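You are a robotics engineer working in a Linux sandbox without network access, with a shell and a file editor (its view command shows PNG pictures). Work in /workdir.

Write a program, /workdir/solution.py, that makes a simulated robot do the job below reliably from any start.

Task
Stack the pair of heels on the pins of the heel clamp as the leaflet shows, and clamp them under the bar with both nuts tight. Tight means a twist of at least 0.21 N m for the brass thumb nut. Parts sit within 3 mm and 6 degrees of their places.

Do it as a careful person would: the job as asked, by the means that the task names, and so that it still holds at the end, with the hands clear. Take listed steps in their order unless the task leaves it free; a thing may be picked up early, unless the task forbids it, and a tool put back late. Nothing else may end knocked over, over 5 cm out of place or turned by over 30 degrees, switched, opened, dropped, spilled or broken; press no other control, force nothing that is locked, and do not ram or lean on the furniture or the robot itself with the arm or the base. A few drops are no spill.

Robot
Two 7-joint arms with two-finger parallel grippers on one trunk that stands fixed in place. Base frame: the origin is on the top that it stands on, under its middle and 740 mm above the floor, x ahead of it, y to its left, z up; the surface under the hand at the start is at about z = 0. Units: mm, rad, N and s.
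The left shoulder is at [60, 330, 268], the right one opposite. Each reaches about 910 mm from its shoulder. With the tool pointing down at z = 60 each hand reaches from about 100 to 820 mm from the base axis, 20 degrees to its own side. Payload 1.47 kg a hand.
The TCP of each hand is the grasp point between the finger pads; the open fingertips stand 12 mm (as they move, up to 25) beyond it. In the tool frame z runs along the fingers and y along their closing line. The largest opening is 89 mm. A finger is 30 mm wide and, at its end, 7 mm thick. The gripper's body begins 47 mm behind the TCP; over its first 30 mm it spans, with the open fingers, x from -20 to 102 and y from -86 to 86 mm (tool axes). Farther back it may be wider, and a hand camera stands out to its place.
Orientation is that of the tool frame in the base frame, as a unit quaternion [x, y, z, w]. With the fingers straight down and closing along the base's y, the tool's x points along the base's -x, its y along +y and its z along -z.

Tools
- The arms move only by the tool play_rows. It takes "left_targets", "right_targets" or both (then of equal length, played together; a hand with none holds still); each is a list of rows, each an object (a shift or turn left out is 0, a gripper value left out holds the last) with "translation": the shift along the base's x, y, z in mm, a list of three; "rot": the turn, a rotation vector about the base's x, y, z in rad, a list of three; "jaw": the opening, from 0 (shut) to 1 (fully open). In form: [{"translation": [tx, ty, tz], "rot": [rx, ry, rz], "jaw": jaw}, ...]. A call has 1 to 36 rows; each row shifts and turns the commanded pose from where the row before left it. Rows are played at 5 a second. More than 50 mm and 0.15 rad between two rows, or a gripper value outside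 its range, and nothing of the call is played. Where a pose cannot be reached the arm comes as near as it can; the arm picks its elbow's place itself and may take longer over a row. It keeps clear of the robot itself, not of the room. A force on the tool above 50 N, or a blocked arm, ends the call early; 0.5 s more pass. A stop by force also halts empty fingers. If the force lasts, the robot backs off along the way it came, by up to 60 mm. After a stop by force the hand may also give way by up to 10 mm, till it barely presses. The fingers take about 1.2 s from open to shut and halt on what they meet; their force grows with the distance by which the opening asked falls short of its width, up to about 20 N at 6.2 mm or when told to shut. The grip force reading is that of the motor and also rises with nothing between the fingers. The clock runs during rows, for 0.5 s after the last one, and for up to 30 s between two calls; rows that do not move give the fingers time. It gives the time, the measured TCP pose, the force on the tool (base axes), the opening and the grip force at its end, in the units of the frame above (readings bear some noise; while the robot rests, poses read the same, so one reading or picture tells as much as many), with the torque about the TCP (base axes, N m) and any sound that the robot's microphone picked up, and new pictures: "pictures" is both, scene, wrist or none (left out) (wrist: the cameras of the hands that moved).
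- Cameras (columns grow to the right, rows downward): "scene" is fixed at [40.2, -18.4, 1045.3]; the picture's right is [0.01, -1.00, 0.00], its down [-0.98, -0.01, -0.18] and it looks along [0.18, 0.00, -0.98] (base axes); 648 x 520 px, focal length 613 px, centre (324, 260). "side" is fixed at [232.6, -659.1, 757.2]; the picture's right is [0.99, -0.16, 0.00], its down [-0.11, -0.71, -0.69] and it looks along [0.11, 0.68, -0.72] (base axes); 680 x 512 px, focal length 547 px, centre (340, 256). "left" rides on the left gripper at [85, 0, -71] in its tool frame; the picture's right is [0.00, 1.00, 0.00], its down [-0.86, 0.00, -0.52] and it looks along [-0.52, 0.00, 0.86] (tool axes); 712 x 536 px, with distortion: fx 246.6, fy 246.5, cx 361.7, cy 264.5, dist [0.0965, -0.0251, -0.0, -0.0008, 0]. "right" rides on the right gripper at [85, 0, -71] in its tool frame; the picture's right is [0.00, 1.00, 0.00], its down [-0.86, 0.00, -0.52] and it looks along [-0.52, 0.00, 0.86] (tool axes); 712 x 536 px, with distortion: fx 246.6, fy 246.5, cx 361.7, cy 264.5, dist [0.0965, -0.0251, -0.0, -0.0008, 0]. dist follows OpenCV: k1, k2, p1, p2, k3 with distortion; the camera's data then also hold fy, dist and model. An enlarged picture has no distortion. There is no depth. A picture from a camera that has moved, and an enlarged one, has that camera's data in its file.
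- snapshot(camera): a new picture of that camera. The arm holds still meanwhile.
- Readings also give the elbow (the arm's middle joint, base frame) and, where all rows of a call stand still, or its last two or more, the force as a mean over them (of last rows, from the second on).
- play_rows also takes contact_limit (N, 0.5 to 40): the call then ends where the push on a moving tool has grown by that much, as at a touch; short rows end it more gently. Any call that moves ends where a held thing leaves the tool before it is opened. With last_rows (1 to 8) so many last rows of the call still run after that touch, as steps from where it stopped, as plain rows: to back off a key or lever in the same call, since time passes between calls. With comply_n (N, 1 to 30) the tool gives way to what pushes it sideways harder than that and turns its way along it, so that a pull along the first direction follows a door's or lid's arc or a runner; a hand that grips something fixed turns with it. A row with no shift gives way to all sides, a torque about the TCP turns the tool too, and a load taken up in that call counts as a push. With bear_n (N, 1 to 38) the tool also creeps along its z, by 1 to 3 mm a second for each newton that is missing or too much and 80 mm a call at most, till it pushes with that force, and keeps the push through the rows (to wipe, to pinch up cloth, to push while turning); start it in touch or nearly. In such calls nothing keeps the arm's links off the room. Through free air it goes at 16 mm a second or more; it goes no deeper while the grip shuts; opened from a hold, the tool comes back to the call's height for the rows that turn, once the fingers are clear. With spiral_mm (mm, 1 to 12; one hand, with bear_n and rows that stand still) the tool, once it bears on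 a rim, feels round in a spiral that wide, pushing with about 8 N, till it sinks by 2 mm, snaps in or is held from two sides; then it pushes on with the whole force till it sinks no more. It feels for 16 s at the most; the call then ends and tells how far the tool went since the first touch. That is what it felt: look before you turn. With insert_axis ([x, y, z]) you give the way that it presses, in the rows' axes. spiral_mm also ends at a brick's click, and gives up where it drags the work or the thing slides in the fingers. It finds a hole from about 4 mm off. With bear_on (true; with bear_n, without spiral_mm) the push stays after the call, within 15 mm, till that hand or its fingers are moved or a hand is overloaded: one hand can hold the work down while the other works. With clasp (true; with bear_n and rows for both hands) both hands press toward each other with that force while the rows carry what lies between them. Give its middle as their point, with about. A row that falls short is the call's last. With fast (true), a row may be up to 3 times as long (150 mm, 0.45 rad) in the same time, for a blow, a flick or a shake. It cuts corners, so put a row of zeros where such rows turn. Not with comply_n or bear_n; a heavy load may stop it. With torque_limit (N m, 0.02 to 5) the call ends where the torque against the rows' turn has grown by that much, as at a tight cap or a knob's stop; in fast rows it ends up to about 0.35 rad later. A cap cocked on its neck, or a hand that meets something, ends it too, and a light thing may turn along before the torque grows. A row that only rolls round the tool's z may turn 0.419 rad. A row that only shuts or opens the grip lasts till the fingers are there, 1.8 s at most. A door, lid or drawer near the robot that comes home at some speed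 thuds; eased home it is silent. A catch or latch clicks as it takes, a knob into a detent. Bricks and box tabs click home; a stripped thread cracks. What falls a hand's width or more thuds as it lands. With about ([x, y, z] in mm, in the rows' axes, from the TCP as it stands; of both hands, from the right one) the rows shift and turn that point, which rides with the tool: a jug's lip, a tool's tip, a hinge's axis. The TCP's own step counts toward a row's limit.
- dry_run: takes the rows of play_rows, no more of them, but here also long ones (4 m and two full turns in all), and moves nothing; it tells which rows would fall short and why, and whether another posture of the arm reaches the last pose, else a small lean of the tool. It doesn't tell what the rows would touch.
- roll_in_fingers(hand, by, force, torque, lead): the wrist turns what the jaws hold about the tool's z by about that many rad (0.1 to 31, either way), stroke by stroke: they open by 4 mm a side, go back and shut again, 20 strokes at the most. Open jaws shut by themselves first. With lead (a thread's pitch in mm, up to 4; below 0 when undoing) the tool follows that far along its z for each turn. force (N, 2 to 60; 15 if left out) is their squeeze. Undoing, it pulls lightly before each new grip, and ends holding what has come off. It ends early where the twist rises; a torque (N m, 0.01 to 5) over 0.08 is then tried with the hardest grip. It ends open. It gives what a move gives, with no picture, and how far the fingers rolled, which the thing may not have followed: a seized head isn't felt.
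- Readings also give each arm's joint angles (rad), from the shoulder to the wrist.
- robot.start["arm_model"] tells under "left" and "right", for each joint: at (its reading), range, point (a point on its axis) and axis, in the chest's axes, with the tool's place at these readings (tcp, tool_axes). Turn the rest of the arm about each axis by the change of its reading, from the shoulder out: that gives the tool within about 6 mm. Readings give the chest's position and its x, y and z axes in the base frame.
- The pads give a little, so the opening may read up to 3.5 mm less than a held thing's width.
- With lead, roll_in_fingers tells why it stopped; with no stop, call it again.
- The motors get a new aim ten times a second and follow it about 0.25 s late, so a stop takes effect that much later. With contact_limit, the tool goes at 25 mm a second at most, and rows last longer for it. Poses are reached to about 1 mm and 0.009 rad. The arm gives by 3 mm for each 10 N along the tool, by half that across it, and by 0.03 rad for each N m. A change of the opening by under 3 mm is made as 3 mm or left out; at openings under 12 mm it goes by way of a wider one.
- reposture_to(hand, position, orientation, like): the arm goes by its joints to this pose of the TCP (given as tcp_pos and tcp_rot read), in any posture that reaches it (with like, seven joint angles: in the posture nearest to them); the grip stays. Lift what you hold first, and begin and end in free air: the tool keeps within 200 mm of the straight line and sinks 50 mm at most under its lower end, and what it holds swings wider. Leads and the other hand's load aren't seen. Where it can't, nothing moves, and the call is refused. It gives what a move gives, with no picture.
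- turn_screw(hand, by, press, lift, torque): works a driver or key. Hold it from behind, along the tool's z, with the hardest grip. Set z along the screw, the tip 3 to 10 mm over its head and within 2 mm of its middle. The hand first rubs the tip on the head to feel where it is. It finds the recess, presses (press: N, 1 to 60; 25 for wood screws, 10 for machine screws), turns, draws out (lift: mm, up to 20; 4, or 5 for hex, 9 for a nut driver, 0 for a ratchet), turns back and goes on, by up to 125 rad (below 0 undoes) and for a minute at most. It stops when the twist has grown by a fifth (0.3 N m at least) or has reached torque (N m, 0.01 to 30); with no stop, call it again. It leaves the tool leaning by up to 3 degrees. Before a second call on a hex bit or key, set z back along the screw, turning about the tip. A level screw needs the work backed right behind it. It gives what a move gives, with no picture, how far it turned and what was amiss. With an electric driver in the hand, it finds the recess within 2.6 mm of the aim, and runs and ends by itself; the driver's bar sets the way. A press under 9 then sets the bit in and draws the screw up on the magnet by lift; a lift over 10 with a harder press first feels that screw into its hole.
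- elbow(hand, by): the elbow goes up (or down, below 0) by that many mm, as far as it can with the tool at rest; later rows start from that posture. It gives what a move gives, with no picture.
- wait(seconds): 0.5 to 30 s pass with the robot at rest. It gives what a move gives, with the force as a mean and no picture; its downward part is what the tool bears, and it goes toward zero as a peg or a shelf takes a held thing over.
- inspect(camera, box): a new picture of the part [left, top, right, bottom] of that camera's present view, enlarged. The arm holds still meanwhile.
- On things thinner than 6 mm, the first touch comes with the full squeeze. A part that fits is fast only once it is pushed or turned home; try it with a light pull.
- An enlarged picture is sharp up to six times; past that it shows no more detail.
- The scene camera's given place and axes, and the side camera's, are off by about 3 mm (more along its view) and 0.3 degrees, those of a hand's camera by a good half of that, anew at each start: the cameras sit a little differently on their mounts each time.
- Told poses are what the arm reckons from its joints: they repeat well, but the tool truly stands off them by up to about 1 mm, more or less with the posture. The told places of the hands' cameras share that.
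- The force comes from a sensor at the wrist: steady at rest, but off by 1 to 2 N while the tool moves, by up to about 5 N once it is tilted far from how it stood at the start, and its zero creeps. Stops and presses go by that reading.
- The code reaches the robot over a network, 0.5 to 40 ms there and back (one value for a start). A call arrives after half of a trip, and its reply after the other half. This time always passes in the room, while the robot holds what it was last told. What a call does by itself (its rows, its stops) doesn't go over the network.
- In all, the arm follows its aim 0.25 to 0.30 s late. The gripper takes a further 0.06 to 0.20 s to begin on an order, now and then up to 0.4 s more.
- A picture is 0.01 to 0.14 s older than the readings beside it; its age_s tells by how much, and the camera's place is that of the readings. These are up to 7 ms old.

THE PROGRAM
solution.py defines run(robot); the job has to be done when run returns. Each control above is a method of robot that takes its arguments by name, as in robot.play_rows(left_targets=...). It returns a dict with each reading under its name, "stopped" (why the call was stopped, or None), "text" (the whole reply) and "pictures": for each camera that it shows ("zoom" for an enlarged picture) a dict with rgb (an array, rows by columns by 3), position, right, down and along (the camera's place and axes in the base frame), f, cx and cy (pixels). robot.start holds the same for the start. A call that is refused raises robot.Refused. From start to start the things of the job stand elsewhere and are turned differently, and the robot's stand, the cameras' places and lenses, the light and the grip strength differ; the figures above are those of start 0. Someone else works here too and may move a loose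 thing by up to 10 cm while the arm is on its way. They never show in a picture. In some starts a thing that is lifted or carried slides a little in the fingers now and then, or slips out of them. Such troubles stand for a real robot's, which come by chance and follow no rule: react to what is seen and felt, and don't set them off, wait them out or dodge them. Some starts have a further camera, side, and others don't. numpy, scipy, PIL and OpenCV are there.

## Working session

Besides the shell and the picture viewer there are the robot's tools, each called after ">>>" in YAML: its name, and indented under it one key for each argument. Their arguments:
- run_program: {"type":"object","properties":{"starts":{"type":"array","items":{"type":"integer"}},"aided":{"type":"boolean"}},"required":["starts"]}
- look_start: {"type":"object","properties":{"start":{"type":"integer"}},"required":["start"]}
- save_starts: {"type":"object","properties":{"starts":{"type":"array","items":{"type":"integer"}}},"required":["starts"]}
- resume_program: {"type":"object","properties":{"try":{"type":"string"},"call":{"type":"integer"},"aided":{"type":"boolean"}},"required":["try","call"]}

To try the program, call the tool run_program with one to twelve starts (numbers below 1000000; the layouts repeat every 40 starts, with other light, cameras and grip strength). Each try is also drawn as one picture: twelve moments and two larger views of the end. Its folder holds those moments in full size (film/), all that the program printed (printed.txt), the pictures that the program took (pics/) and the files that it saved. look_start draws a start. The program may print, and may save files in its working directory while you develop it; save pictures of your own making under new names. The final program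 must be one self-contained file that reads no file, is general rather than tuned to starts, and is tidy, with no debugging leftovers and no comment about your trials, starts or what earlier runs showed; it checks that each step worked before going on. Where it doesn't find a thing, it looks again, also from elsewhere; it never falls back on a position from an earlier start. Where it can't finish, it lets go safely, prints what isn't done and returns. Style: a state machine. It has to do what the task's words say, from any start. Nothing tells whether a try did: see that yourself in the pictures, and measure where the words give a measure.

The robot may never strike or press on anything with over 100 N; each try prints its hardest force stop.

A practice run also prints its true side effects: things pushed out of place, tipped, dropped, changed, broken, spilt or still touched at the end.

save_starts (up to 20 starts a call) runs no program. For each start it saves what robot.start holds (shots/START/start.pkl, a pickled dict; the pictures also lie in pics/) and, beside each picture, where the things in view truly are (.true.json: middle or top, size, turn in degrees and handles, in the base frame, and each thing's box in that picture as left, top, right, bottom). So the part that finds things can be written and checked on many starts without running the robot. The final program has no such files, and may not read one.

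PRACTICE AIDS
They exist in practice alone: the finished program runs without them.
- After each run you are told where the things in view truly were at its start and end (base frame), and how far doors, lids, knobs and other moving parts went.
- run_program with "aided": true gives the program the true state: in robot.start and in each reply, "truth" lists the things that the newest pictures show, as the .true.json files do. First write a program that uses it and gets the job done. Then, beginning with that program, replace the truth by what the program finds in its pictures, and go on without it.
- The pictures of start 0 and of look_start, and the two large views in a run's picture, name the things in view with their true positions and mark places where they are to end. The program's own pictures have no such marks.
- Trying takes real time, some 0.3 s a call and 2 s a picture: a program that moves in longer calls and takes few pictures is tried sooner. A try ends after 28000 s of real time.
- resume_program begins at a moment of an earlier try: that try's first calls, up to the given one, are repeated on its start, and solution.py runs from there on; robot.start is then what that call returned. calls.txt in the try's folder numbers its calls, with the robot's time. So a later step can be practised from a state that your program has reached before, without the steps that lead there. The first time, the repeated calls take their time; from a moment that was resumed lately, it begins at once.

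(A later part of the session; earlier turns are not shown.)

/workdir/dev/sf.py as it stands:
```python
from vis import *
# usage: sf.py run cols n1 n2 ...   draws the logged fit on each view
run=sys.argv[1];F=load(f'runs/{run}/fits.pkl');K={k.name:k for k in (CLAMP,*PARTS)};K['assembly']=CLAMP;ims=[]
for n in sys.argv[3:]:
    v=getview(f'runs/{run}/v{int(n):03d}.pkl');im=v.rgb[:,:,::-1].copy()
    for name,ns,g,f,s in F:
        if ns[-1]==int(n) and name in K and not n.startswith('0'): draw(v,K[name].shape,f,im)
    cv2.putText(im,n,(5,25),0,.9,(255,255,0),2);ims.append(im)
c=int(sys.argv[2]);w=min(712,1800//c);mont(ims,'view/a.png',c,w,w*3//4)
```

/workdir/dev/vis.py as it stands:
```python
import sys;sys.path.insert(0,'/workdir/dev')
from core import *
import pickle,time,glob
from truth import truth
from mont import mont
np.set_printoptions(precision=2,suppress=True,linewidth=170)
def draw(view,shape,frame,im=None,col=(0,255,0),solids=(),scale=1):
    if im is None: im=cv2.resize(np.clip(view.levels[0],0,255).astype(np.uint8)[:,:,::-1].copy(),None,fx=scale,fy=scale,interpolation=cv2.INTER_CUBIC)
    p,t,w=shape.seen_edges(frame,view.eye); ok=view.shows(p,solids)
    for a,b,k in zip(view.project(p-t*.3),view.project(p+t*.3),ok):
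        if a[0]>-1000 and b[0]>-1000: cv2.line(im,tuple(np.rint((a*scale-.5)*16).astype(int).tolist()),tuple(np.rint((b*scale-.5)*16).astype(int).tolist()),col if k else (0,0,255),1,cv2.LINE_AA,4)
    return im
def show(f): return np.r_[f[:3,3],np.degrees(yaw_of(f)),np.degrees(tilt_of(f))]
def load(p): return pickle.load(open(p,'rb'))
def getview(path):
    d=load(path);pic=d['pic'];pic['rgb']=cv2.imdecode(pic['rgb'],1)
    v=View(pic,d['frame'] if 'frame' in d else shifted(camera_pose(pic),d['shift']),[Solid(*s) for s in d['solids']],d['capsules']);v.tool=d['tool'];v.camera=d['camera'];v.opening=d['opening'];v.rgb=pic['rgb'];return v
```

```bash
cd /workdir; grep "fit assembly" runs/034_start253/log.txt | cut -c1-120 | head -30; echo; grep "fit assembly" runs/034_start279/log.txt | cut -c1-120 | sed -n '12,36p'; python3 dev/sf.py 034_start253 2 86 88 96 79
```

```text
   fit assembly v[7] [ 190.06 -381.5     0.69   67.81    0.01] sup0.41 seen1.00 moved[-1.24 -2.3   0.69] 1.19
   fit assembly v[7] [ 467.93 -405.36    0.02  -96.51    0.  ] sup0.23 seen0.40 moved[1.23 0.24 0.02] 0.51
   fit assembly v[15] [ 221.22 -299.44    0.09   67.47    0.02] sup0.81 seen1.00 moved[-1.28 -0.64  0.09] 1.53
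   fit assembly v[15] [ 189.28 -381.46    0.69   69.65    0.01] sup0.36 seen1.00 moved[ 0.38 -1.06  0.69] 0.65
   fit assembly v[15] [ 221.22 -299.44    0.1    67.47    0.02] sup0.81 seen1.00 moved[-1.28  0.96  0.1 ] 1.47
   fit assembly v[15] [ 469.14 -432.02    0.38   89.87    0.02] sup0.24 seen0.38 moved[0.04 1.18 0.38] 0.13
   fit assembly v[15] [ 250.14 -306.88   -0.05  -96.6     0.01] sup0.20 seen1.00 moved[ 1.84  1.52 -0.05] 0.60
   fit assembly v[15] [ 285.94 -322.1     0.15 -112.66    0.01] sup0.26 seen1.00 moved[ 1.64 -1.7   0.15] 1.66
   fit assembly v[15] [ 469.35 -280.99   -0.27   82.44    0.  ] sup0.20 seen0.39 moved[ 0.25  1.01 -0.27] 1.56
   fit assembly v[15] [ 253.45 -217.63    0.85   69.85    0.  ] sup0.37 seen1.00 moved[2.75 1.17 0.85] 0.85
   fit assembly v[15] [ 284.36 -324.85   -0.77 -112.51    0.01] sup0.24 seen1.00 moved[ 0.06 -0.45 -0.77] 1.51
   fit assembly v[15] [ 470.58 -276.27   -0.45  -88.29    0.  ] sup0.28 seen0.42 moved[ 1.48 -2.27 -0.45] 1.71
   fit assembly v[15] [ 263.89 -197.61    0.16   67.26    0.01] sup0.26 seen1.00 moved[ 1.19 -0.41  0.16] 1.26
   fit assembly v[16] [ 221.4  -299.71    0.08   67.49    0.19] sup0.77 seen1.00 moved[ 0.18 -0.27 -0.02] 0.18
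   fit assembly v[16] [ 221.41 -299.71    0.08   67.49    0.19] sup0.77 seen1.00 moved[ 0.18 -0.27 -0.02] 0.18
   fit assembly v[16] [ 221.4  -299.73    0.04   67.54    0.31] sup0.77 seen1.00 moved[-0.   -0.02 -0.04] 0.13
   fit assembly v[29] [ 221.47 -297.9    -0.66   67.91    0.24] sup0.71 seen0.53 moved[ 0.07  1.82 -0.7 ] 0.38
   fit assembly v[31] [ 221.32 -298.14   -0.52   67.84    0.2 ] sup0.80 seen0.59 moved[-0.15 -0.24  0.14] 0.09
   fit assembly v[37] [ 221.61 -297.75   -0.04   67.93    0.15] sup0.80 seen0.93 moved[0.29 0.39 0.48] 0.17
   fit assembly v[39] [ 221.87 -298.09    0.08   67.87    0.2 ] sup0.79 seen0.76 moved[ 0.26 -0.34  0.12] 0.13
   fit assembly v[44] [ 222.07 -298.06   -0.55   67.92    0.19] sup0.72 seen0.63 moved[ 0.2   0.03 -0.63] 0.05
   fit assembly v[46] [ 222.06 -298.12   -0.43   67.95    0.21] sup0.80 seen0.58 moved[-0.02 -0.06  0.11] 0.04
   fit assembly v[51] [ 221.55 -299.23   -0.26   67.64    0.1 ] sup0.73 seen1.00 moved[-0.5  -1.11  0.17] 0.34
   fit assembly v[53] [ 222.1  -298.89   -0.23   67.56    0.07] sup0.73 seen0.89 moved[0.55 0.33 0.04] 0.12
   fit assembly v[58] [ 222.03 -298.17   -0.55   67.88    0.09] sup0.73 seen0.57 moved[-0.07  0.72 -0.33] 0.34
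   fit assembly v[60] [ 222.   -298.31    0.05   67.95    0.11] sup0.77 seen0.64 moved[-0.03 -0.14  0.6 ] 0.07
   fit assembly v[65] [ 221.73 -297.94   -0.55   67.94    0.2 ] sup0.74 seen0.95 moved[-0.27  0.38 -0.6 ] 0.13
   fit assembly v[67] [ 221.58 -297.66   -0.14   67.82    0.27] sup0.77 seen0.84 moved[-0.15  0.28  0.42] 0.15
   fit assembly v[71] [ 237.77 -256.94   95.15   67.77    0.51] sup0.90 seen0.77 moved[-0.02  0.36 -0.93] 0.85
   fit assembly v[71] [ 237.77 -256.94   95.16   67.77    0.52] sup0.90 seen0.77 moved[-0.02  0.35 -0.93] 0.86

   fit assembly v[47] [ 264.13 -359.36    0.25 -140.91    0.06] sup0.78 seen0.63 moved[ 0.54 -0.02 -0.86] 0.19
   fit assembly v[52] [ 263.25 -359.25    0.11 -141.32    0.09] sup0.71 seen0.66 moved[-0.88  0.11 -0.14] 0.41
   fit assembly v[54] [ 263.2  -359.47    0.3  -141.09    0.05] sup0.72 seen0.57 moved[-0.06 -0.22  0.19] 0.26
   fit assembly v[59] [ 264.26 -359.41    0.64 -141.12    0.03] sup0.73 seen0.67 moved[1.06 0.06 0.34] 0.06
   fit assembly v[61] [ 264.14 -359.29    0.31 -141.07    0.08] sup0.75 seen0.61 moved[-0.11  0.13 -0.33] 0.08
   fit assembly v[66] [ 263.7  -359.4     0.1  -141.01    0.23] sup0.76 seen0.57 moved[-0.44 -0.11 -0.21] 0.17
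   fit assembly v[68] [ 263.99 -359.22    0.17 -141.1     0.33] sup0.77 seen0.66 moved[0.29 0.18 0.07] 0.14
   fit assembly v[72] [ 298.05 -332.89   94.47 -141.06    0.69] sup0.91 seen0.77 moved[-0.5  -0.51 -1.51] 0.61
   fit assembly v[72] [ 298.05 -332.89   94.48 -141.06    0.69] sup0.91 seen0.77 moved[-0.5  -0.51 -1.51] 0.61
   fit assembly v[72] [ 298.03 -332.9    94.45 -141.06    0.67] sup0.91 seen0.77 moved[-0.01 -0.01 -0.02] 0.02
   fit assembly v[73] [ 263.9  -359.16    1.   -141.09    0.16] sup0.75 seen0.62 moved[-0.09  0.06  0.83] 0.18
   fit assembly v[74] [ 297.89 -331.66   48.22 -141.03    0.67] sup0.84 seen0.77 moved[0.06 0.04 0.07] 0.03
   fit assembly v[74] [ 297.89 -331.66   48.22 -141.03    0.67] sup0.84 seen0.77 moved[0.06 0.04 0.07] 0.03
   fit assembly v[74] [ 297.89 -331.66   48.22 -141.03    0.67] sup0.84 seen0.77 moved[-0. -0. -0.] 0.00
   fit assembly v[75] [ 263.84 -359.41    0.5  -141.03    0.08] sup0.79 seen0.70 moved[-0.06 -0.25 -0.5 ] 0.12
   fit assembly v[79] [ 229.12 -388.01   94.57 -140.58    0.45] sup0.84 seen0.79 moved[-0.28 -0.41 -1.41] 0.52
   fit assembly v[79] [ 229.11 -388.01   94.57 -140.58    0.45] sup0.84 seen0.79 moved[-0.29 -0.41 -1.41] 0.52
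   fit assembly v[79] [ 229.12 -388.01   94.56 -140.58    0.44] sup0.84 seen0.79 moved[ 0.01  0.   -0.01] 0.01
   fit assembly v[80] [ 263.73 -359.25    0.33 -140.99    0.16] sup0.76 seen0.61 moved[-0.12  0.16 -0.17] 0.12
   fit assembly v[81] [ 229.16 -386.92   46.91 -141.05    0.31] sup0.79 seen0.79 moved[-0.05 -0.01  0.04] 0.03
   fit assembly v[81] [ 229.16 -386.92   46.91 -141.05    0.31] sup0.79 seen0.79 moved[-0.05 -0.01  0.05] 0.03
   fit assembly v[81] [ 229.16 -386.92   46.91 -141.05    0.31] sup0.79 seen0.79 moved[ 0.  0. -0.] 0.00
   fit assembly v[81] [ 227.07 -389.21   47.65 -142.87    6.99] sup0.47 seen0.89 moved[3.33 2.07 0.87] 6.93
   fit assembly v[81] [ 227.76 -388.73   46.92 -141.85    7.55] sup0.48 seen0.91 moved[ 0.68  0.48 -0.72] 1.29
   fit assembly v[81] [ 233.24 -383.26   47.99 -139.82    5.41] sup0.25 seen0.74 moved[-1.44 -0.73  1.05] 5.25
```

View /workdir/view/a.png

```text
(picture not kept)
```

```bash
cd /workdir; cat src/d_vision.py src/b_solid.py src/g_find.py
```

```text
# --------------------------------------------------------------------------- vision

class Shape:
    """The edges of a thing and the solids that it fills, in its own frame."""

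    def __init__(self, spacing=3.0):
        self.spacing = spacing
        self.solids = []
        self.edges = np.zeros((0, 4, 3))    # point, tangent and the normals of the two faces
        self.weights = np.zeros((0, 2))     # as a silhouette, and with both faces in view

    def line(self, start, end, one, two, weight=1.0, crease=0.4):
        start, end = np.array(start, float), np.array(end, float)
        count = max(1, int(round(norm(end - start) / self.spacing)))
        points = start + (end - start) * (np.arange(count)[:, None] + 0.5) / count
        rows = [(point, unit(end - start), one, two) for point in points]
        self.edges = np.concatenate([self.edges, rows])
        self.weights = np.concatenate([self.weights, [(weight, weight * crease)] * count])
        return self

    def marking(self, outline, height, facing=UP, weight=1.0):
        """A figure drawn on a face, or the mouth of a hole."""
        for a, b in zip(outline, np.roll(outline, -1, 0)):
            self.line((*a, height), (*b, height), facing, facing, weight, 1.0)
        return self

    def prism(self, outline, bottom, top, weights=(1.0, 1.0, 1.0), core=None):
        """weights: of the lower rim, the upright edges and the upper rim; core: a convex outline within."""
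        solid = Solid(outline, bottom, top)
        self.solids.append(solid if core is None else Solid(core, bottom, top))
        sides = solid.normals[:-2]
        for a, b, side, before in zip(outline, np.roll(outline, -1, 0), sides, np.roll(sides, 1, 0)):
            self.line((*a, bottom), (*b, bottom), side, -UP, weights[0])
            self.line((*a, bottom), (*a, top), side, before, weights[1], 0.0)
            self.line((*a, top), (*b, top), side, UP, weights[2])
        return self

    def add(self, shape, frame, weight):
        """Take in another shape."""
        edges = shape.edges @ frame[:3, :3].T
        edges[:, 0] += frame[:3, 3]
        self.edges = np.concatenate([self.edges, edges])
        self.weights = np.concatenate([self.weights, shape.weights * weight])
        self.solids += shape.placed_solids(frame)
        return self

    def placed_solids(self, frame):
        return [solid.placed(frame) for solid in self.solids]

    def corners(self, frame=np.eye(4)):
        return apply(frame, np.vstack([solid.corners for solid in self.solids]))

    def seen_edges(self, frame, eye, most=1000):
        """Points, tangents and weights of the edges that the thing shows to an eye."""
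        eye = apply(inverse(frame), eye)
        facing = np.einsum("nk,njk->nj", eye - self.edges[:, 0], self.edges[:, 2:]) > 0
        weights = np.where(facing.all(1), self.weights[:, 1], self.weights[:, 0]) * facing.any(1)
        kept = np.nonzero(weights)[0]
        kept = kept[np.linspace(0, len(kept) - 1, min(len(kept), most)).astype(int)]
        edges, weights = self.edges[kept], weights[kept]
        free = np.ones(len(edges), bool)
        for solid in self.solids if len(self.solids) > 1 else ():
            free &= ~solid.crossed(eye, edges[:, 0], -0.25)
        return apply(frame, edges[free, 0]), edges[free, 1] @ frame[:3, :3].T, weights[free]


def camera_pose(picture):
    return pose(picture["position"], np.column_stack([picture["right"], picture["down"], picture["along"]]))


class View:
    """A picture, the pose of its camera and what stands in front of that camera."""

    def __init__(self, picture, frame, solids=(), capsules=None):
        self.levels = [np.asarray(picture["rgb"], np.float32)]
        for _ in range(4):
            self.levels.append(cv2.pyrDown(self.levels[-1]))
        self.levels[0] = cv2.GaussianBlur(self.levels[0], (0, 0), 0.7)
        self.size = np.array(self.levels[0].shape[1::-1])
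        self.frame = frame
        self.focal = np.array([picture["f"], picture.get("fy", picture["f"])], float)
        self.centre = np.array([picture["cx"], picture["cy"]], float)
        self.distortion = picture.get("dist", (0.0,) * 5)
        self.solids, self.capsules = list(solids), capsules

    @property
    def eye(self):
        return self.frame[:3, 3]

    def project(self, points):
        """Pixel places of points; those behind the camera land far outside the picture."""
        local = (points - self.eye) @ self.frame[:3, :3]
        x, y = np.moveaxis(local[..., :2] / np.maximum(local[..., 2:], 1.0), -1, 0)
        k1, k2, p1, p2, k3 = self.distortion
        r2 = np.minimum(x * x + y * y, 2.9)
        scale = 1 + r2 * (k1 + r2 * (k2 + r2 * k3))
        bent = np.stack([x * scale + 2 * p1 * x * y + p2 * (r2 + 2 * x * x),
                         y * scale + 2 * p2 * x * y + p1 * (r2 + 2 * y * y)], -1)
        return np.clip(self.centre + self.focal * bent, -1e4, 1e4)

    def frames(self, points, border=3):
        places = self.project(points)
        return ((places > border) & (places < self.size - border)).all(-1)

    def shows(self, points, solids=()):
        """Which points lie in the picture with nothing in front of them."""
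        shown = self.frames(points)
        for solid in self.solids + list(solids):
            shown &= ~solid.crossed(self.eye, points, 0.3)
        if self.capsules is not None:
            a, b, radii = self.capsules
            shown &= (segment_distance(self.eye, points[:, None], a, b) > radii).all(1)
        return shown

    def pixel_size(self, point):
        return max((point - self.eye) @ self.frame[:3, 2], 30.0) / self.focal[0]

    def colours(self, points, step=0.0):
        """The colours at a two-dimensional array of points, blurred to suit a step in mm."""
        pixels = step / self.pixel_size(points.reshape(-1, 3).mean(0))
        level = int(np.clip(np.log2(max(pixels, 1.0)) + 0.3, 0, len(self.levels) - 1))
        places = ((self.project(points) - 0.5) / 2 ** level).astype(np.float32)
        return cv2.remap(self.levels[level], places, None, cv2.INTER_LINEAR, borderMode=cv2.BORDER_REPLICATE)


def contrast_weight(contrast):
    """From 0 where the colour hardly changes to 1 at a plain edge."""
    return contrast ** 2 / (contrast ** 2 + 0.035 ** 2)


def edge_evidence(view, shape, frame, reach, solids):
    """For each edge point in view: its normal, and the offsets and strengths of the edges along that."""
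    points, tangents, weights = shape.seen_edges(frame, view.eye)
    whole = weights.sum()
    normals = np.cross(tangents, unit(points - view.eye))
    shown = view.shows(points, solids) & (norm(normals) > 0.2)
    points, tangents, normals, weights = points[shown], tangents[shown], unit(normals[shown]), weights[shown]
    if not len(points):
        return None
    step = max(reach / 7, 0.8 * view.pixel_size(frame[:3, 3]))
    offsets = step * np.arange(-9, 10)
    lines = points[:, None] + offsets[:, None] * normals[:, None]
    along = min(1.5 * step, 1.0)
    colours = np.mean([view.colours(lines + k * along * tangents[:, None], step) for k in (-1, 0, 1)], 0)
    slopes = norm(colours[:, 2:] - colours[:, :-2])
    before, here, after = slopes[:, :-2], slopes[:, 1:-1], slopes[:, 2:]
    peaks = (here > before) & (here >= after)
    places = offsets[2:-2] + step * np.where(peaks, (after - before) / (4 * here - 2 * after - 2 * before + 1e-6), 0)
    strengths = peaks * contrast_weight(here / (norm(colours[:, 2:-2]) + 60))
    strengths *= np.sqrt(here / (cv2.dilate(here, np.ones((1, 7))) + 1e-6))
    return points, normals, weights, places, strengths, step, weights.sum() / whole


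@dataclass
class Fit:
    frame: np.ndarray
    support: float = 0.0        # the share of the edges in view that the picture bears out
    seen: float = 0.0           # the share of the edges that is in view


def fit(shape, guess, view, spread, reach=4.0, solids=(), axes=np.eye(3)):
    """Move a shape from a guess onto the edges in a picture.

    spread: how far it may well lie from the guess, along and about some axes."""
    frame, freedoms = guess, np.kron(np.eye(2), axes)
    stiffness = freedoms / np.array(spread, float) ** 2 @ freedoms.T
    finest = max(0.5, 1.6 * view.pixel_size(guess[:3, 3]))
    for reach in np.geomspace(max(reach, finest), finest, 2 + int(1.5 * np.log2(max(reach / finest, 1)))):
        evidence = edge_evidence(view, shape, frame, reach, solids)
        if evidence is None:
            return Fit(frame)
        points, normals, weights, places, strengths, step, seen = evidence
        levers = np.column_stack([normals, np.cross(points - frame[:3, 3], normals)])
        strayed = np.r_[frame[:3, 3] - guess[:3, 3], rotation_vector(frame @ inverse(guess))]
        change = np.zeros(6)
        for width in np.maximum(np.linspace(0.55, 0.3, 4) * reach, step):
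            shares = strengths * np.exp(-0.5 * ((places - (levers @ change)[:, None]) / width) ** 2)
            total = shares.sum(1)
            aims = (shares * places).sum(1) / (total + 1e-9)
            trust = weights * total / (total + 0.2) / (2 * width) ** 2
            information = levers.T * trust @ levers + stiffness
            change = np.linalg.solve(information, levers.T @ (trust * aims) - stiffness @ strayed)
        frame = shifted(turned(frame, change[3:], frame[:3, 3]), change[:3])
    support = weights @ shares.max(1) / weights.sum()
    return Fit(frame, support, seen)


def edge_maps(colours, count=12):
    """For each of some directions a map of how well each cell shows an edge with that normal."""
    gx, gy = (cv2.Sobel(colours, cv2.CV_32F, dx, 1 - dx, scale=0.25) for dx in (1, 0))
    xx, yy, xy = (gx * gx).sum(2), (gy * gy).sum(2), (gx * gy).sum(2)
    size = np.sqrt(xx + yy)
    ridge = (size / (cv2.dilate(size, np.ones((3, 3))) + 1e-6)) ** 2
    scale = ridge * contrast_weight(0.6 * size / (norm(colours) + 60)) / (xx + yy + 1e-6)
    doubled = np.arange(count)[:, None, None] * 2 * np.pi / count
    return (scale * (np.cos(doubled) * (xx - yy) + np.sin(doubled) * 2 * xy)).astype(np.float32)


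def level_grid(centre, cell, count):
    steps = np.arange(-count, count + 1) * cell
    return np.dstack([*np.meshgrid(centre[0] + steps, centre[1] + steps), np.full((len(steps),) * 2, centre[2])])


def cells_behind(view, points, centre, cell):
    """Where on a level grid about a centre some points appear, in cells."""
    rays = points - view.eye
    return (view.eye + rays * (centre[2] - view.eye[2]) / rays[:, 2:] - centre)[:, :2] / cell


def edge_scores(view, kind, rests, centre, cell, count):
    """For each resting pose and each cell of a grid: how well the picture shows a thing's edges there."""
    outlines = []
    for rest in rests:
        points, tangents, weights = kind.shape.seen_edges(shifted(rest, (*centre[:2], 0)), view.eye, 100)
        normals = np.cross(tangents, points - view.eye)
        outlines.append((cells_behind(view, points, centre, cell), np.arctan2(normals[:, 1], normals[:, 0]), weights))
    half = int(min(max(np.abs(cells).max() for cells, _, _ in outlines), 150)) + 1
    ground = level_grid(centre, cell, count + half)
    maps = edge_maps(view.colours(ground, cell)) * view.frames(ground)
    windows = np.lib.stride_tricks.sliding_window_view(maps, (2 * count + 1,) * 2, axis=(1, 2))
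    for cells, angles, weights in outlines:
        columns, rows = np.clip(np.rint(cells).astype(int) + half, 0, 2 * half).T
        shares = windows[np.rint(angles * len(maps) / np.pi).astype(int) % len(maps), rows, columns]
        yield np.tensordot((weights / weights.sum()).astype(np.float32), shares, 1)


def silhouette_scores(view, kind, rests, centre, cell, count):
    """Like edge_scores: how well a thing's colour fills its silhouette there, and nothing round that."""
    half = int(2 * kind.radius / cell)
    ground = level_grid(centre, cell, count + half)
    matches = (kind.tint(view.colours(ground, cell)) & view.frames(ground)).astype(np.float32)
    for rest in rests:
        inside = np.zeros((2 * half + 1,) * 2, np.float32)
        for solid in kind.shape.placed_solids(shifted(rest, (*centre[:2], 0))):
            corners = np.rint(16 * (cells_behind(view, solid.corners, centre, cell) + half)).astype(np.int32)
            cv2.fillConvexPoly(inside, cv2.convexHull(corners), 1.0, shift=4)
        about = cv2.dilate(inside, np.ones((int(4.5 / cell) * 2 + 1,) * 2))
        within, near = (cv2.matchTemplate(matches, area, cv2.TM_CCORR) for area in (inside, about))
        yield within / (inside.sum() + 2.5 * (near - within))


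def search(view, kind, centre, radius, cell, height=0.0, variants=1):
    """Slide a kind of thing, in each of its resting poses raised by a height, over a square about a centre.

    Gives (score, pose) for the best places, with a number of variants of the pose for each."""
    rests = [shifted(rest, UP * height) for rest in kind.rests]
    centre, count = np.r_[centre[:2], rests[0][2, 3] + 8.0], int(radius / cell)
    grid = level_grid(centre, cell, count)
    allowed = view.frames(grid).astype(np.float32)
    if kind.tint is not None:
        matches = kind.tint(view.colours(grid, cell)).astype(np.float32)
        allowed *= np.clip(2.5 * cv2.blur(matches, (max(int(16 / cell), 1),) * 2), 0, 1)
    if allowed.max() < 0.9:
        return []
    scores = np.array(list(kind.scores(view, kind, rests, centre, cell, count))) * allowed
    best = scores.max(0)
    found = []
    for row, column in zip(*np.nonzero((best == cv2.dilate(best, np.ones((int(24 / cell),) * 2))) & (best > 0.15))):
        near = np.s_[max(row - 3, 0):row + 4, max(column - 3, 0):column + 4]
        near_scores = scores[:, *near].reshape(len(rests), -1)
        for k in np.argsort(-near_scores.max(1))[:variants]:
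            x, y, _ = grid[near].reshape(-1, 3)[near_scores[k].argmax()]
            found.append((near_scores[k].max(), shifted(rests[k], (x, y, 0))))
    return sorted(found, key=lambda item: -item[0])


class Solid:
    """A convex prism: an anticlockwise outline between two heights, set in a frame."""

    def __init__(self, outline, bottom, top, frame=np.eye(4)):
        outline = np.asarray(outline, float)
        self.outline, self.bottom, self.top, self.frame = outline, bottom, top, frame
        along = unit(np.roll(outline, -1, 0) - outline)
        sides = np.column_stack([along[:, 1], -along[:, 0], np.zeros(len(outline))])
        offsets = np.r_[(sides[:, :2] * outline).sum(1), top, -bottom]
        self.normals = np.vstack([sides, UP, -UP]) @ frame[:3, :3].T
        self.offsets = offsets + self.normals @ frame[:3, 3]
        self.corners = apply(frame, [(x, y, z) for z in (bottom, top) for x, y in outline])

    def placed(self, frame):
        return Solid(self.outline, self.bottom, self.top, frame @ self.frame)

    def gap(self, points, widening=0.0):
        """How far points lie outside (a lower bound; below 0 inside), with the outline widened."""
        heights = points @ self.normals.T - self.offsets
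        return np.maximum(heights[..., :-2].max(-1) - widening, heights[..., -2:].max(-1))

    def crossed(self, starts, ends, margin=0.0):
        """Which of the segments pass through the solid, grown by a margin."""
        room = self.offsets + margin - starts @ self.normals.T
        rate = (ends - starts) @ self.normals.T
        where = room / np.where(np.abs(rate) < 1e-9, 1e-9, rate)
        enter = np.where(rate <= -1e-9, where, 0.0).max(-1)
        leave = np.where(rate > -1e-9, where, 1.0).min(-1)
        return enter < leave


def circle(radius, centre=(0, 0), count=24):
    angles = np.arange(count) * 2 * np.pi / count
    return np.column_stack([np.cos(angles), np.sin(angles)]) * radius + centre


def rectangle(x_low, x_high, y_low, y_high):
    return np.array([(x_low, y_low), (x_high, y_low), (x_high, y_high), (x_low, y_high)], float)


def segment_distance(a, b, c, d):
    """Distance between the segments a-b and c-d."""
    u, v, w = b - a, d - c, a - c
    uu, vv, uv, uw, vw = (np.einsum("...k,...k", x, y)
                          for x, y in ((u, u), (v, v), (u, v), (u, w), (v, w)))
    s = np.clip((uv * vw - vv * uw) / (uu * vv - uv * uv + 1e-6), 0, 1)
    t = np.clip((uv * s + vw) / (vv + 1e-6), 0, 1)
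    s = np.clip((uv * t - uw) / (uu + 1e-6), 0, 1)
    return norm(w + s[..., None] * u - t[..., None] * v)


# --------------------------------------------------------------------------- the gripper

FULL_OPENING = 89.0


def tip_depth(opening):
    """How far the fingertips stand beyond the TCP; the fingers swing on 55 mm links."""
    return np.sqrt(55.0 ** 2 - (opening / 2 - 9.0) ** 2) - 30.0


def finger_solids(opening):
    """Both fingers with their links and the gripper's body, in the tool frame."""
    half, tip = opening / 2, tip_depth(opening)
    solids = [Solid(rectangle(-28, 28, -55, 55), -120, -46)]
    for side in (1, -1):
        for half_x, inner, outer, bottom, top in ((15, 0, 7, tip - 42, tip), (10, 0, 15, tip - 50, tip - 10),
                                                  (14, 2, 24, -50, tip - 34), (10, 14, 46, -60, tip - 46)):
            low, high = sorted((side * (half + inner), side * (half + outer)))
            solids.append(Solid(rectangle(-half_x, half_x, low, high), bottom, top))
    return solids


def finger_points(opening):
    """Points on the skin of the fingers, in the tool frame."""
    half, tip = opening / 2, tip_depth(opening)
    rings = ((13, 0, 0), (13, 7, 0), (15, 0, 2), (15, 7, 2), (15, 7, 8), (15, 0, 10), (10, 15, 10), (15, 7, 22),
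             (10, 15, 24), (13, 24, 36), (10, 44, 62))
    return np.array([(x, side * (half + out), tip - up) for side in (1, -1) for half_x, out, up in rings
                     for x in np.linspace(-half_x, half_x, 5)])


# --------------------------------------------------------------------------- finding things

@dataclass(eq=False)
class Sighting:
    kind: Kind
    frame: np.ndarray
    score: float
    tried_grips: list = field(default_factory=list)     # pairs of a hand and a grip, since the thing last moved

    @property
    def middle(self):
        return apply(self.frame, self.kind.middle)

    def solids(self):
        return self.kind.shape.placed_solids(self.frame)

    def was_tried(self, hand, grip):
        return any(by == hand and is_near(grip.held, tried.held, 2.0, 0.08) for by, tried in self.tried_grips)


def tint_share(view, kind, frame, solids=()):
    """The share of a thing's face that has its kind's colour."""
    points = kind.middle + (kind.high - kind.low) * 0.28 * np.random.default_rng(0).uniform(-1, 1, (40, 3))
    points = apply(frame, points)
    shown = view.shows(points, solids)
    return kind.tint(view.colours(points[None, shown])).mean() if shown.sum() >= 10 else 0.0


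def shows_pin_holes(view, frame):
    """Whether a rubber tip shows the two dark holes of its lower side, and not its ribs."""
    height = 0.0 if is_overturned(frame) else TIP.high[2]
    rings = np.array([[(x + side * PIN_X, y, height) for side in (1, -1) for x, y in circle(radius)]
                      for radius in (1.2, 2.3, 4.5, 6.0)])
    brightness = view.colours(apply(frame, rings), 0.8).sum(-1) + 6
    return brightness[:2].mean() < 0.72 * brightness[2:].mean()


def sightings_near(view, kind, centre, radius, solids=(), height=0.0):
    """The things of a kind that a picture seems to show about a place, the likeliest first."""
    found = []
    cell = max(kind.cell, view.pixel_size(np.r_[centre[:2], 0]))
    guesses = search(view, kind, centre, radius, cell, height)
    spread = (6, 6, 5 if kind in PARTS else 1.5, kind.lean, kind.lean, 0.2)
    for score, guess in guesses[:4]:
        if score < 0.55 * guesses[0][0] or (kind in PARTS and tint_share(view, kind, guess, solids) < 0.4):
            continue
        result = fit(kind.shape, guess, view, spread, 2.5 * cell, solids)
        found.append(Sighting(kind, result.frame, result.support * min(1.0, 0.35 + result.seen)))
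    if kind is NUT:     # however it lies, it shows as a patch of brass
        patches = search(view, FALLEN_NUT, centre, radius, cell, height)
        found += [Sighting(kind, guess, score - 0.15) for score, guess in patches]
    return distinct(found)


def distinct(sightings):
    """The sightings by their scores, without those that a better one accounts for."""
    kept = []
    for one in sorted(sightings, key=lambda sighting: -sighting.score):
        if all(norm((one.middle - two.middle)[:2]) > min(one.kind.radius, two.kind.radius) for two in kept):
            kept.append(one)
    return kept


def sightings_in(view, kind, low, high, solids=(), heights=(0.0,)):
    """The things of a kind that a picture seems to show in a part of the bench."""
    radius = 75.0 if kind.radius < 50 else 150.0
    counts = np.ceil((np.array(high) - low) / (2 * radius)).astype(int)
    tiles = itertools.product(*(a + (np.arange(n) + 0.5) * (b - a) / n for a, b, n in zip(low, high, counts)))
    return distinct([one for tile, height in itertools.product(tiles, heights)
                     for one in sightings_near(view, kind, np.array(tile), radius, solids, height)])
```

```bash
cd /workdir; awk '/== examine.* bar /{f=1} f' runs/034_start279/log.txt | grep -E "fit assembly|Setback|contact_limit': 9" | cut -c1-170 | head -44
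cat > dev/t53.py <<'EOF'
import glob,re,numpy as np,collections
D=collections.defaultdict(list)
for f in sorted(glob.glob('/workdir/runs/03[024]_start*/log.txt')+glob.glob('/workdir/runs/027_start*/log.txt')):
    for b in open(f).read().split('\n== '):
        if b.startswith('align'):
            kind=' '.join(b.split('\n')[0].split()[4:])
            for m in re.finditer(r'fit assembly v\[\d+\] \[([^\]]*)\] sup([\d.]+) seen([\d.]+)',b):
                v=np.array(m.group(1).split(),float)
                if abs(v[2])<10: D[kind].append((v[2],v[4],float(m.group(2)),float(m.group(3))))
for k,v in D.items():
    v=np.array(v);print(k,len(v),'z',np.percentile(v[:,0],[0,5,50,95,100]).round(1),'tilt',np.percentile(v[:,1],[50,95,100]).round(2),'seen',np.percentile(v[:,3],[0,5,50,100]).round(2))
EOF
python3 dev/t53.py; python3 - <<'EOF'
import json,glob
z=[]
for f in glob.glob('/workdir/dev/shots/*/pics/*scene*.true.json')+glob.glob('/workdir/shots/*/pics/*scene*.true.json'):
    d=json.load(open(f))
    for t in (d if isinstance(d,list) else d.get('things',d)):
        if 'clamp' in str(t.get('name','')) and 'bar' not in t['name']: z.append(str({k:(v[2] if isinstance(v,list) else v) for k,v in t.items() if k in('top','middle','size')}))
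import collections;print(collections.Counter(z))
EOF
```

```text
   fit assembly v[87] [ 263.77 -359.05   -1.29 -141.01    0.24] sup0.63 seen0.25 moved[ 0.1   0.   -1.36] 0.12
   fit assembly v[89] [ 263.61 -359.22   -1.44 -141.36    0.26] sup0.64 seen0.29 moved[-0.16 -0.17 -0.15] 0.36
   c241 t352.2 play r n16 d[  0.   0. -24.] r[-0.  0.  0.] {'contact_limit': 9.0} -> [256.1, -364.9, 74.2] F[0.4, 0.2, -0.1] T[-0.13, 0.06, 0.02] o24.0 g27.7 stopped in r
   c245 t358.4 play r n16 d[  0.   0. -24.] r[0. 0. 0.] {'contact_limit': 9.0} -> [257.5, -365.1, 89.6] F[-0.3, 0.1, -1.6] T[-0.04, -0.02, -0.01] o24.0 g28.0 stopped in r
   c249 t364.6 play r n16 d[  0.   0. -24.] r[ 0. -0. -0.] {'contact_limit': 9.0} -> [257.3, -363.9, 74.1] F[0.0, 0.3, 0.1] T[-0.07, 0.06, 0.01] o24.0 g27.5 stopped in ro
   c253 t371.1 play r n16 d[  0.   0. -24.] r[-0.  0.  0.] {'contact_limit': 9.0} -> [258.4, -365.3, 85.4] F[-0.3, 0.1, -1.5] T[-0.04, 0.0, 0.0] o24.0 g27.6 stopped in ro
!! Setback the bar has shifted in the fingers
   fit assembly v[95] [ 263.76 -359.52   -1.89 -141.19    0.28] sup0.62 seen0.23 moved[ 0.15 -0.3  -0.45] 0.18
   fit assembly v[97] [ 263.55 -359.84   -1.57 -141.25    0.29] sup0.65 seen0.26 moved[-0.21 -0.32  0.32] 0.07
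   c264 t381.8 play r n16 d[  0.   0. -24.] r[ 0.  0. -0.] {'contact_limit': 9.0} -> [258.6, -363.7, 73.6] F[-0.3, 1.0, -0.5] T[-0.17, 0.15, 0.05] o24.0 g27.8 stopped in 
   c268 t389.9 play r n16 d[  0.   0. -24.] r[ 0. -0.  0.] {'contact_limit': 9.0} -> [258.3, -363.7, 73.5] F[-0.1, 0.3, -0.5] T[-0.13, 0.07, 0.0] o24.0 g27.2 stopped in r
   c272 t398.0 play r n16 d[  0.   0. -24.] r[0. 0. 0.] {'contact_limit': 9.0} -> [258.0, -364.2, 73.4] F[0.1, 0.0, -0.3] T[0.02, -0.02, -0.03] o24.0 g28.0 stopped in row
   c276 t405.0 play r n16 d[  0.   0. -24.] r[-0.  0.  0.] {'contact_limit': 9.0} -> [258.6, -364.5, 81.8] F[-0.6, 0.1, 0.4] T[-0.02, 0.06, -0.03] o24.0 g27.9 stopped in 
!! Setback the bar has shifted in the fingers
   fit assembly v[103] [ 263.46 -359.24   -1.76 -141.31    0.31] sup0.68 seen0.22 moved[-0.09  0.61 -0.19] 0.06
   fit assembly v[105] [ 263.6  -359.69   -1.69 -141.24    0.32] sup0.71 seen0.25 moved[ 0.14 -0.46  0.07] 0.07
   c288 t421.4 play r n16 d[  0.   0. -24.] r[-0.  0. -0.] {'contact_limit': 9.0} -> [267.3, -356.3, 72.9] F[0.2, -0.4, -0.1] T[-0.08, 0.17, 0.05] o24.0 g27.8 stopped in 
   c292 t429.9 play r n16 d[  0.   0. -24.] r[-0. -0.  0.] {'contact_limit': 9.0} -> [267.8, -357.0, 72.7] F[-0.7, 0.1, 0.2] T[-0.07, 0.12, -0.02] o24.0 g27.8 stopped in 
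   c296 t438.3 play r n16 d[  0.   0. -24.] r[-0.  0.  0.] {'contact_limit': 9.0} -> [266.5, -356.6, 72.7] F[-0.5, -0.9, 0.4] T[0.22, -0.21, -0.01] o24.0 g27.9 stopped in
   c300 t445.4 play r n16 d[  0.   0. -24.] r[-0.  0.  0.] {'contact_limit': 9.0} -> [266.7, -357.4, 82.3] F[-0.3, -0.2, -1.1] T[0.03, 0.0, 0.0] o24.0 g27.9 stopped in ro
!! Setback the bar has shifted in the fingers
   fit assembly v[111] [ 263.07 -359.44   -1.82 -141.34    0.33] sup0.63 seen0.23 moved[-0.53  0.25 -0.13] 0.11
   fit assembly v[113] [ 263.38 -359.36   -1.59 -141.3     0.34] sup0.68 seen0.26 moved[0.31 0.08 0.23] 0.04
   c311 t456.8 play r n16 d[  0.   0. -24.] r[-0.  0. -0.] {'contact_limit': 9.0} -> [267.4, -356.0, 72.7] F[-0.2, 0.0, 0.8] T[-0.22, 0.24, 0.02] o24.0 g27.7 stopped in r
   c315 t464.8 play r n16 d[  0.   0. -24.] r[-0.  0. -0.] {'contact_limit': 9.0} -> [268.3, -355.6, 72.5] F[-0.1, -1.1, 5.5] T[-0.19, 0.2, 0.02] o24.0 g27.9 
   c319 t473.5 play r n16 d[  0.   0. -24.] r[-0.  0. -0.] {'contact_limit': 9.0} -> [267.3, -355.0, 72.7] F[-0.7, -0.4, 0.7] T[-0.14, 0.11, -0.04] o24.0 g27.8 stopped in
   c323 t481.9 play r n16 d[  0.   0. -24.] r[-0.  0. -0.] {'contact_limit': 9.0} -> [267.3, -356.7, 72.6] F[-0.4, 0.2, 0.6] T[-0.17, 0.2, -0.05] o24.0 g27.6 stopped in r
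   c327 t489.9 play r n16 d[  0.   0. -24.] r[-0.  0.  0.] {'contact_limit': 9.0} -> [267.7, -355.5, 72.6] F[0.1, 0.9, 6.3] T[-0.07, 0.05, 0.15] o24.0 g27.8 
   c331 t498.6 play r n16 d[  0.   0. -24.] r[-0. -0. -0.] {'contact_limit': 9.0} -> [267.2, -356.9, 72.4] F[-0.2, -0.4, 0.9] T[-0.12, 0.22, 0.0] o24.0 g28.4 stopped in r
!! Setback the bar did not go down to its seat
   fit assembly v[121] [ 263.24 -359.29   -2.09 -141.29    0.35] sup0.68 seen0.22 moved[-0.15  0.07 -0.5 ] 0.02
   fit assembly v[123] [ 263.6  -359.3    -1.72 -141.08    0.37] sup0.69 seen0.26 moved[ 0.36 -0.01  0.37] 0.22
   c342 t510.9 play r n16 d[  0.   0. -24.] r[ 0. -0. -0.] {'contact_limit': 9.0} -> [267.9, -356.1, 72.3] F[-0.3, -0.8, 0.1] T[0.17, -0.18, -0.02] o24.0 g27.6 stopped in
   c346 t519.0 play r n16 d[  0.   0. -24.] r[0. 0. 0.] {'contact_limit': 9.0} -> [268.7, -356.8, 72.0] F[-0.2, -0.5, -0.3] T[0.07, -0.05, -0.01] o24.0 g28.0 stopped in r
   c350 t527.3 play r n16 d[  0.   0. -24.] r[-0. -0. -0.] {'contact_limit': 9.0} -> [267.1, -355.6, 72.2] F[0.8, -0.9, 1.9] T[0.07, -0.04, 0.13] o24.0 g28.5 stopped in r
   c354 t535.4 play r n16 d[  0.   0. -24.] r[ 0. -0.  0.] {'contact_limit': 9.0} -> [266.8, -356.8, 72.1] F[-0.4, -0.7, 1.6] T[0.11, -0.13, -0.01] o24.0 g27.9 stopped in
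   c358 t541.4 play r n16 d[  0.   0. -24.] r[0. 0. 0.] {'contact_limit': 9.0} -> [267.9, -355.8, 89.5] F[-0.2, -0.3, -1.3] T[0.0, 0.05, -0.02] o24.0 g27.2 stopped in row
   c362 t547.2 play r n16 d[  0.   0. -24.] r[0. 0. 0.] {'contact_limit': 9.0} -> [266.9, -356.6, 71.9] F[0.0, -0.2, -0.1] T[0.09, -0.08, 0.0] o24.0 g27.9 stopped in row 
!! Setback the bar did not go down to its seat
   fit assembly v[131] [ 263.41 -359.05   -2.17 -141.2     0.38] sup0.70 seen0.23 moved[-0.19  0.25 -0.45] 0.13
   fit assembly v[133] [ 263.49 -359.26   -1.73 -141.2     0.4 ] sup0.70 seen0.26 moved[ 0.07 -0.21  0.43] 0.02
   c373 t559.4 play r n16 d[  0.   0. -24.] r[ 0. -0. -0.] {'contact_limit': 9.0} -> [267.7, -356.9, 72.0] F[-0.2, -0.4, 0.8] T[-0.13, 0.28, -0.03] o24.0 g28.0 stopped in
   c377 t567.9 play r n17 d[  0.   0. -24.] r[0. 0. 0.] {'contact_limit': 9.0} -> [267.5, -356.7, 71.8] F[0.2, 0.1, 0.4] T[-0.13, 0.18, -0.02] o24.0 g27.5 stopped in row 
   c381 t576.2 play r n17 d[  0.   0. -24.] r[-0.  0. -0.] {'contact_limit': 9.0} -> [266.5, -356.4, 71.8] F[0.7, -1.1, -1.0] T[0.09, 0.11, 0.01] o24.0 g27.6 stopped in r
wide lift 197 z [-1.2 -0.6  0.1  0.8  1.2] tilt [0.15 0.32 0.41] seen [0.47 0.5  0.58 1.  ]
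medium lift 190 z [-1.3 -0.7 -0.   0.7  1.2] tilt [0.15 0.37 0.42] seen [0.53 0.54 0.61 1.  ]
narrow lift 186 z [-1.1 -0.6  0.   0.8  1.3] tilt [0.15 0.41 0.48] seen [0.5  0.57 0.65 1.  ]
rubber tip 185 z [-1.6 -0.7 -0.   0.8  1.2] tilt [0.15 0.43 0.74] seen [0.5  0.6  0.71 1.  ]
bar 139 z [-3.8 -2.9 -0.5  0.5  0.9] tilt [0.2  0.4  0.54] seen [0.21 0.23 0.28 0.73]
thumb nut 181 z [-1.3 -0.9 -0.1  1.   1.6] tilt [0.17 0.47 0.79] seen [0.26 0.37 0.68 0.99]
Counter({"{'size': 65.0}": 41, "{'size': 8.0}": 37})
```

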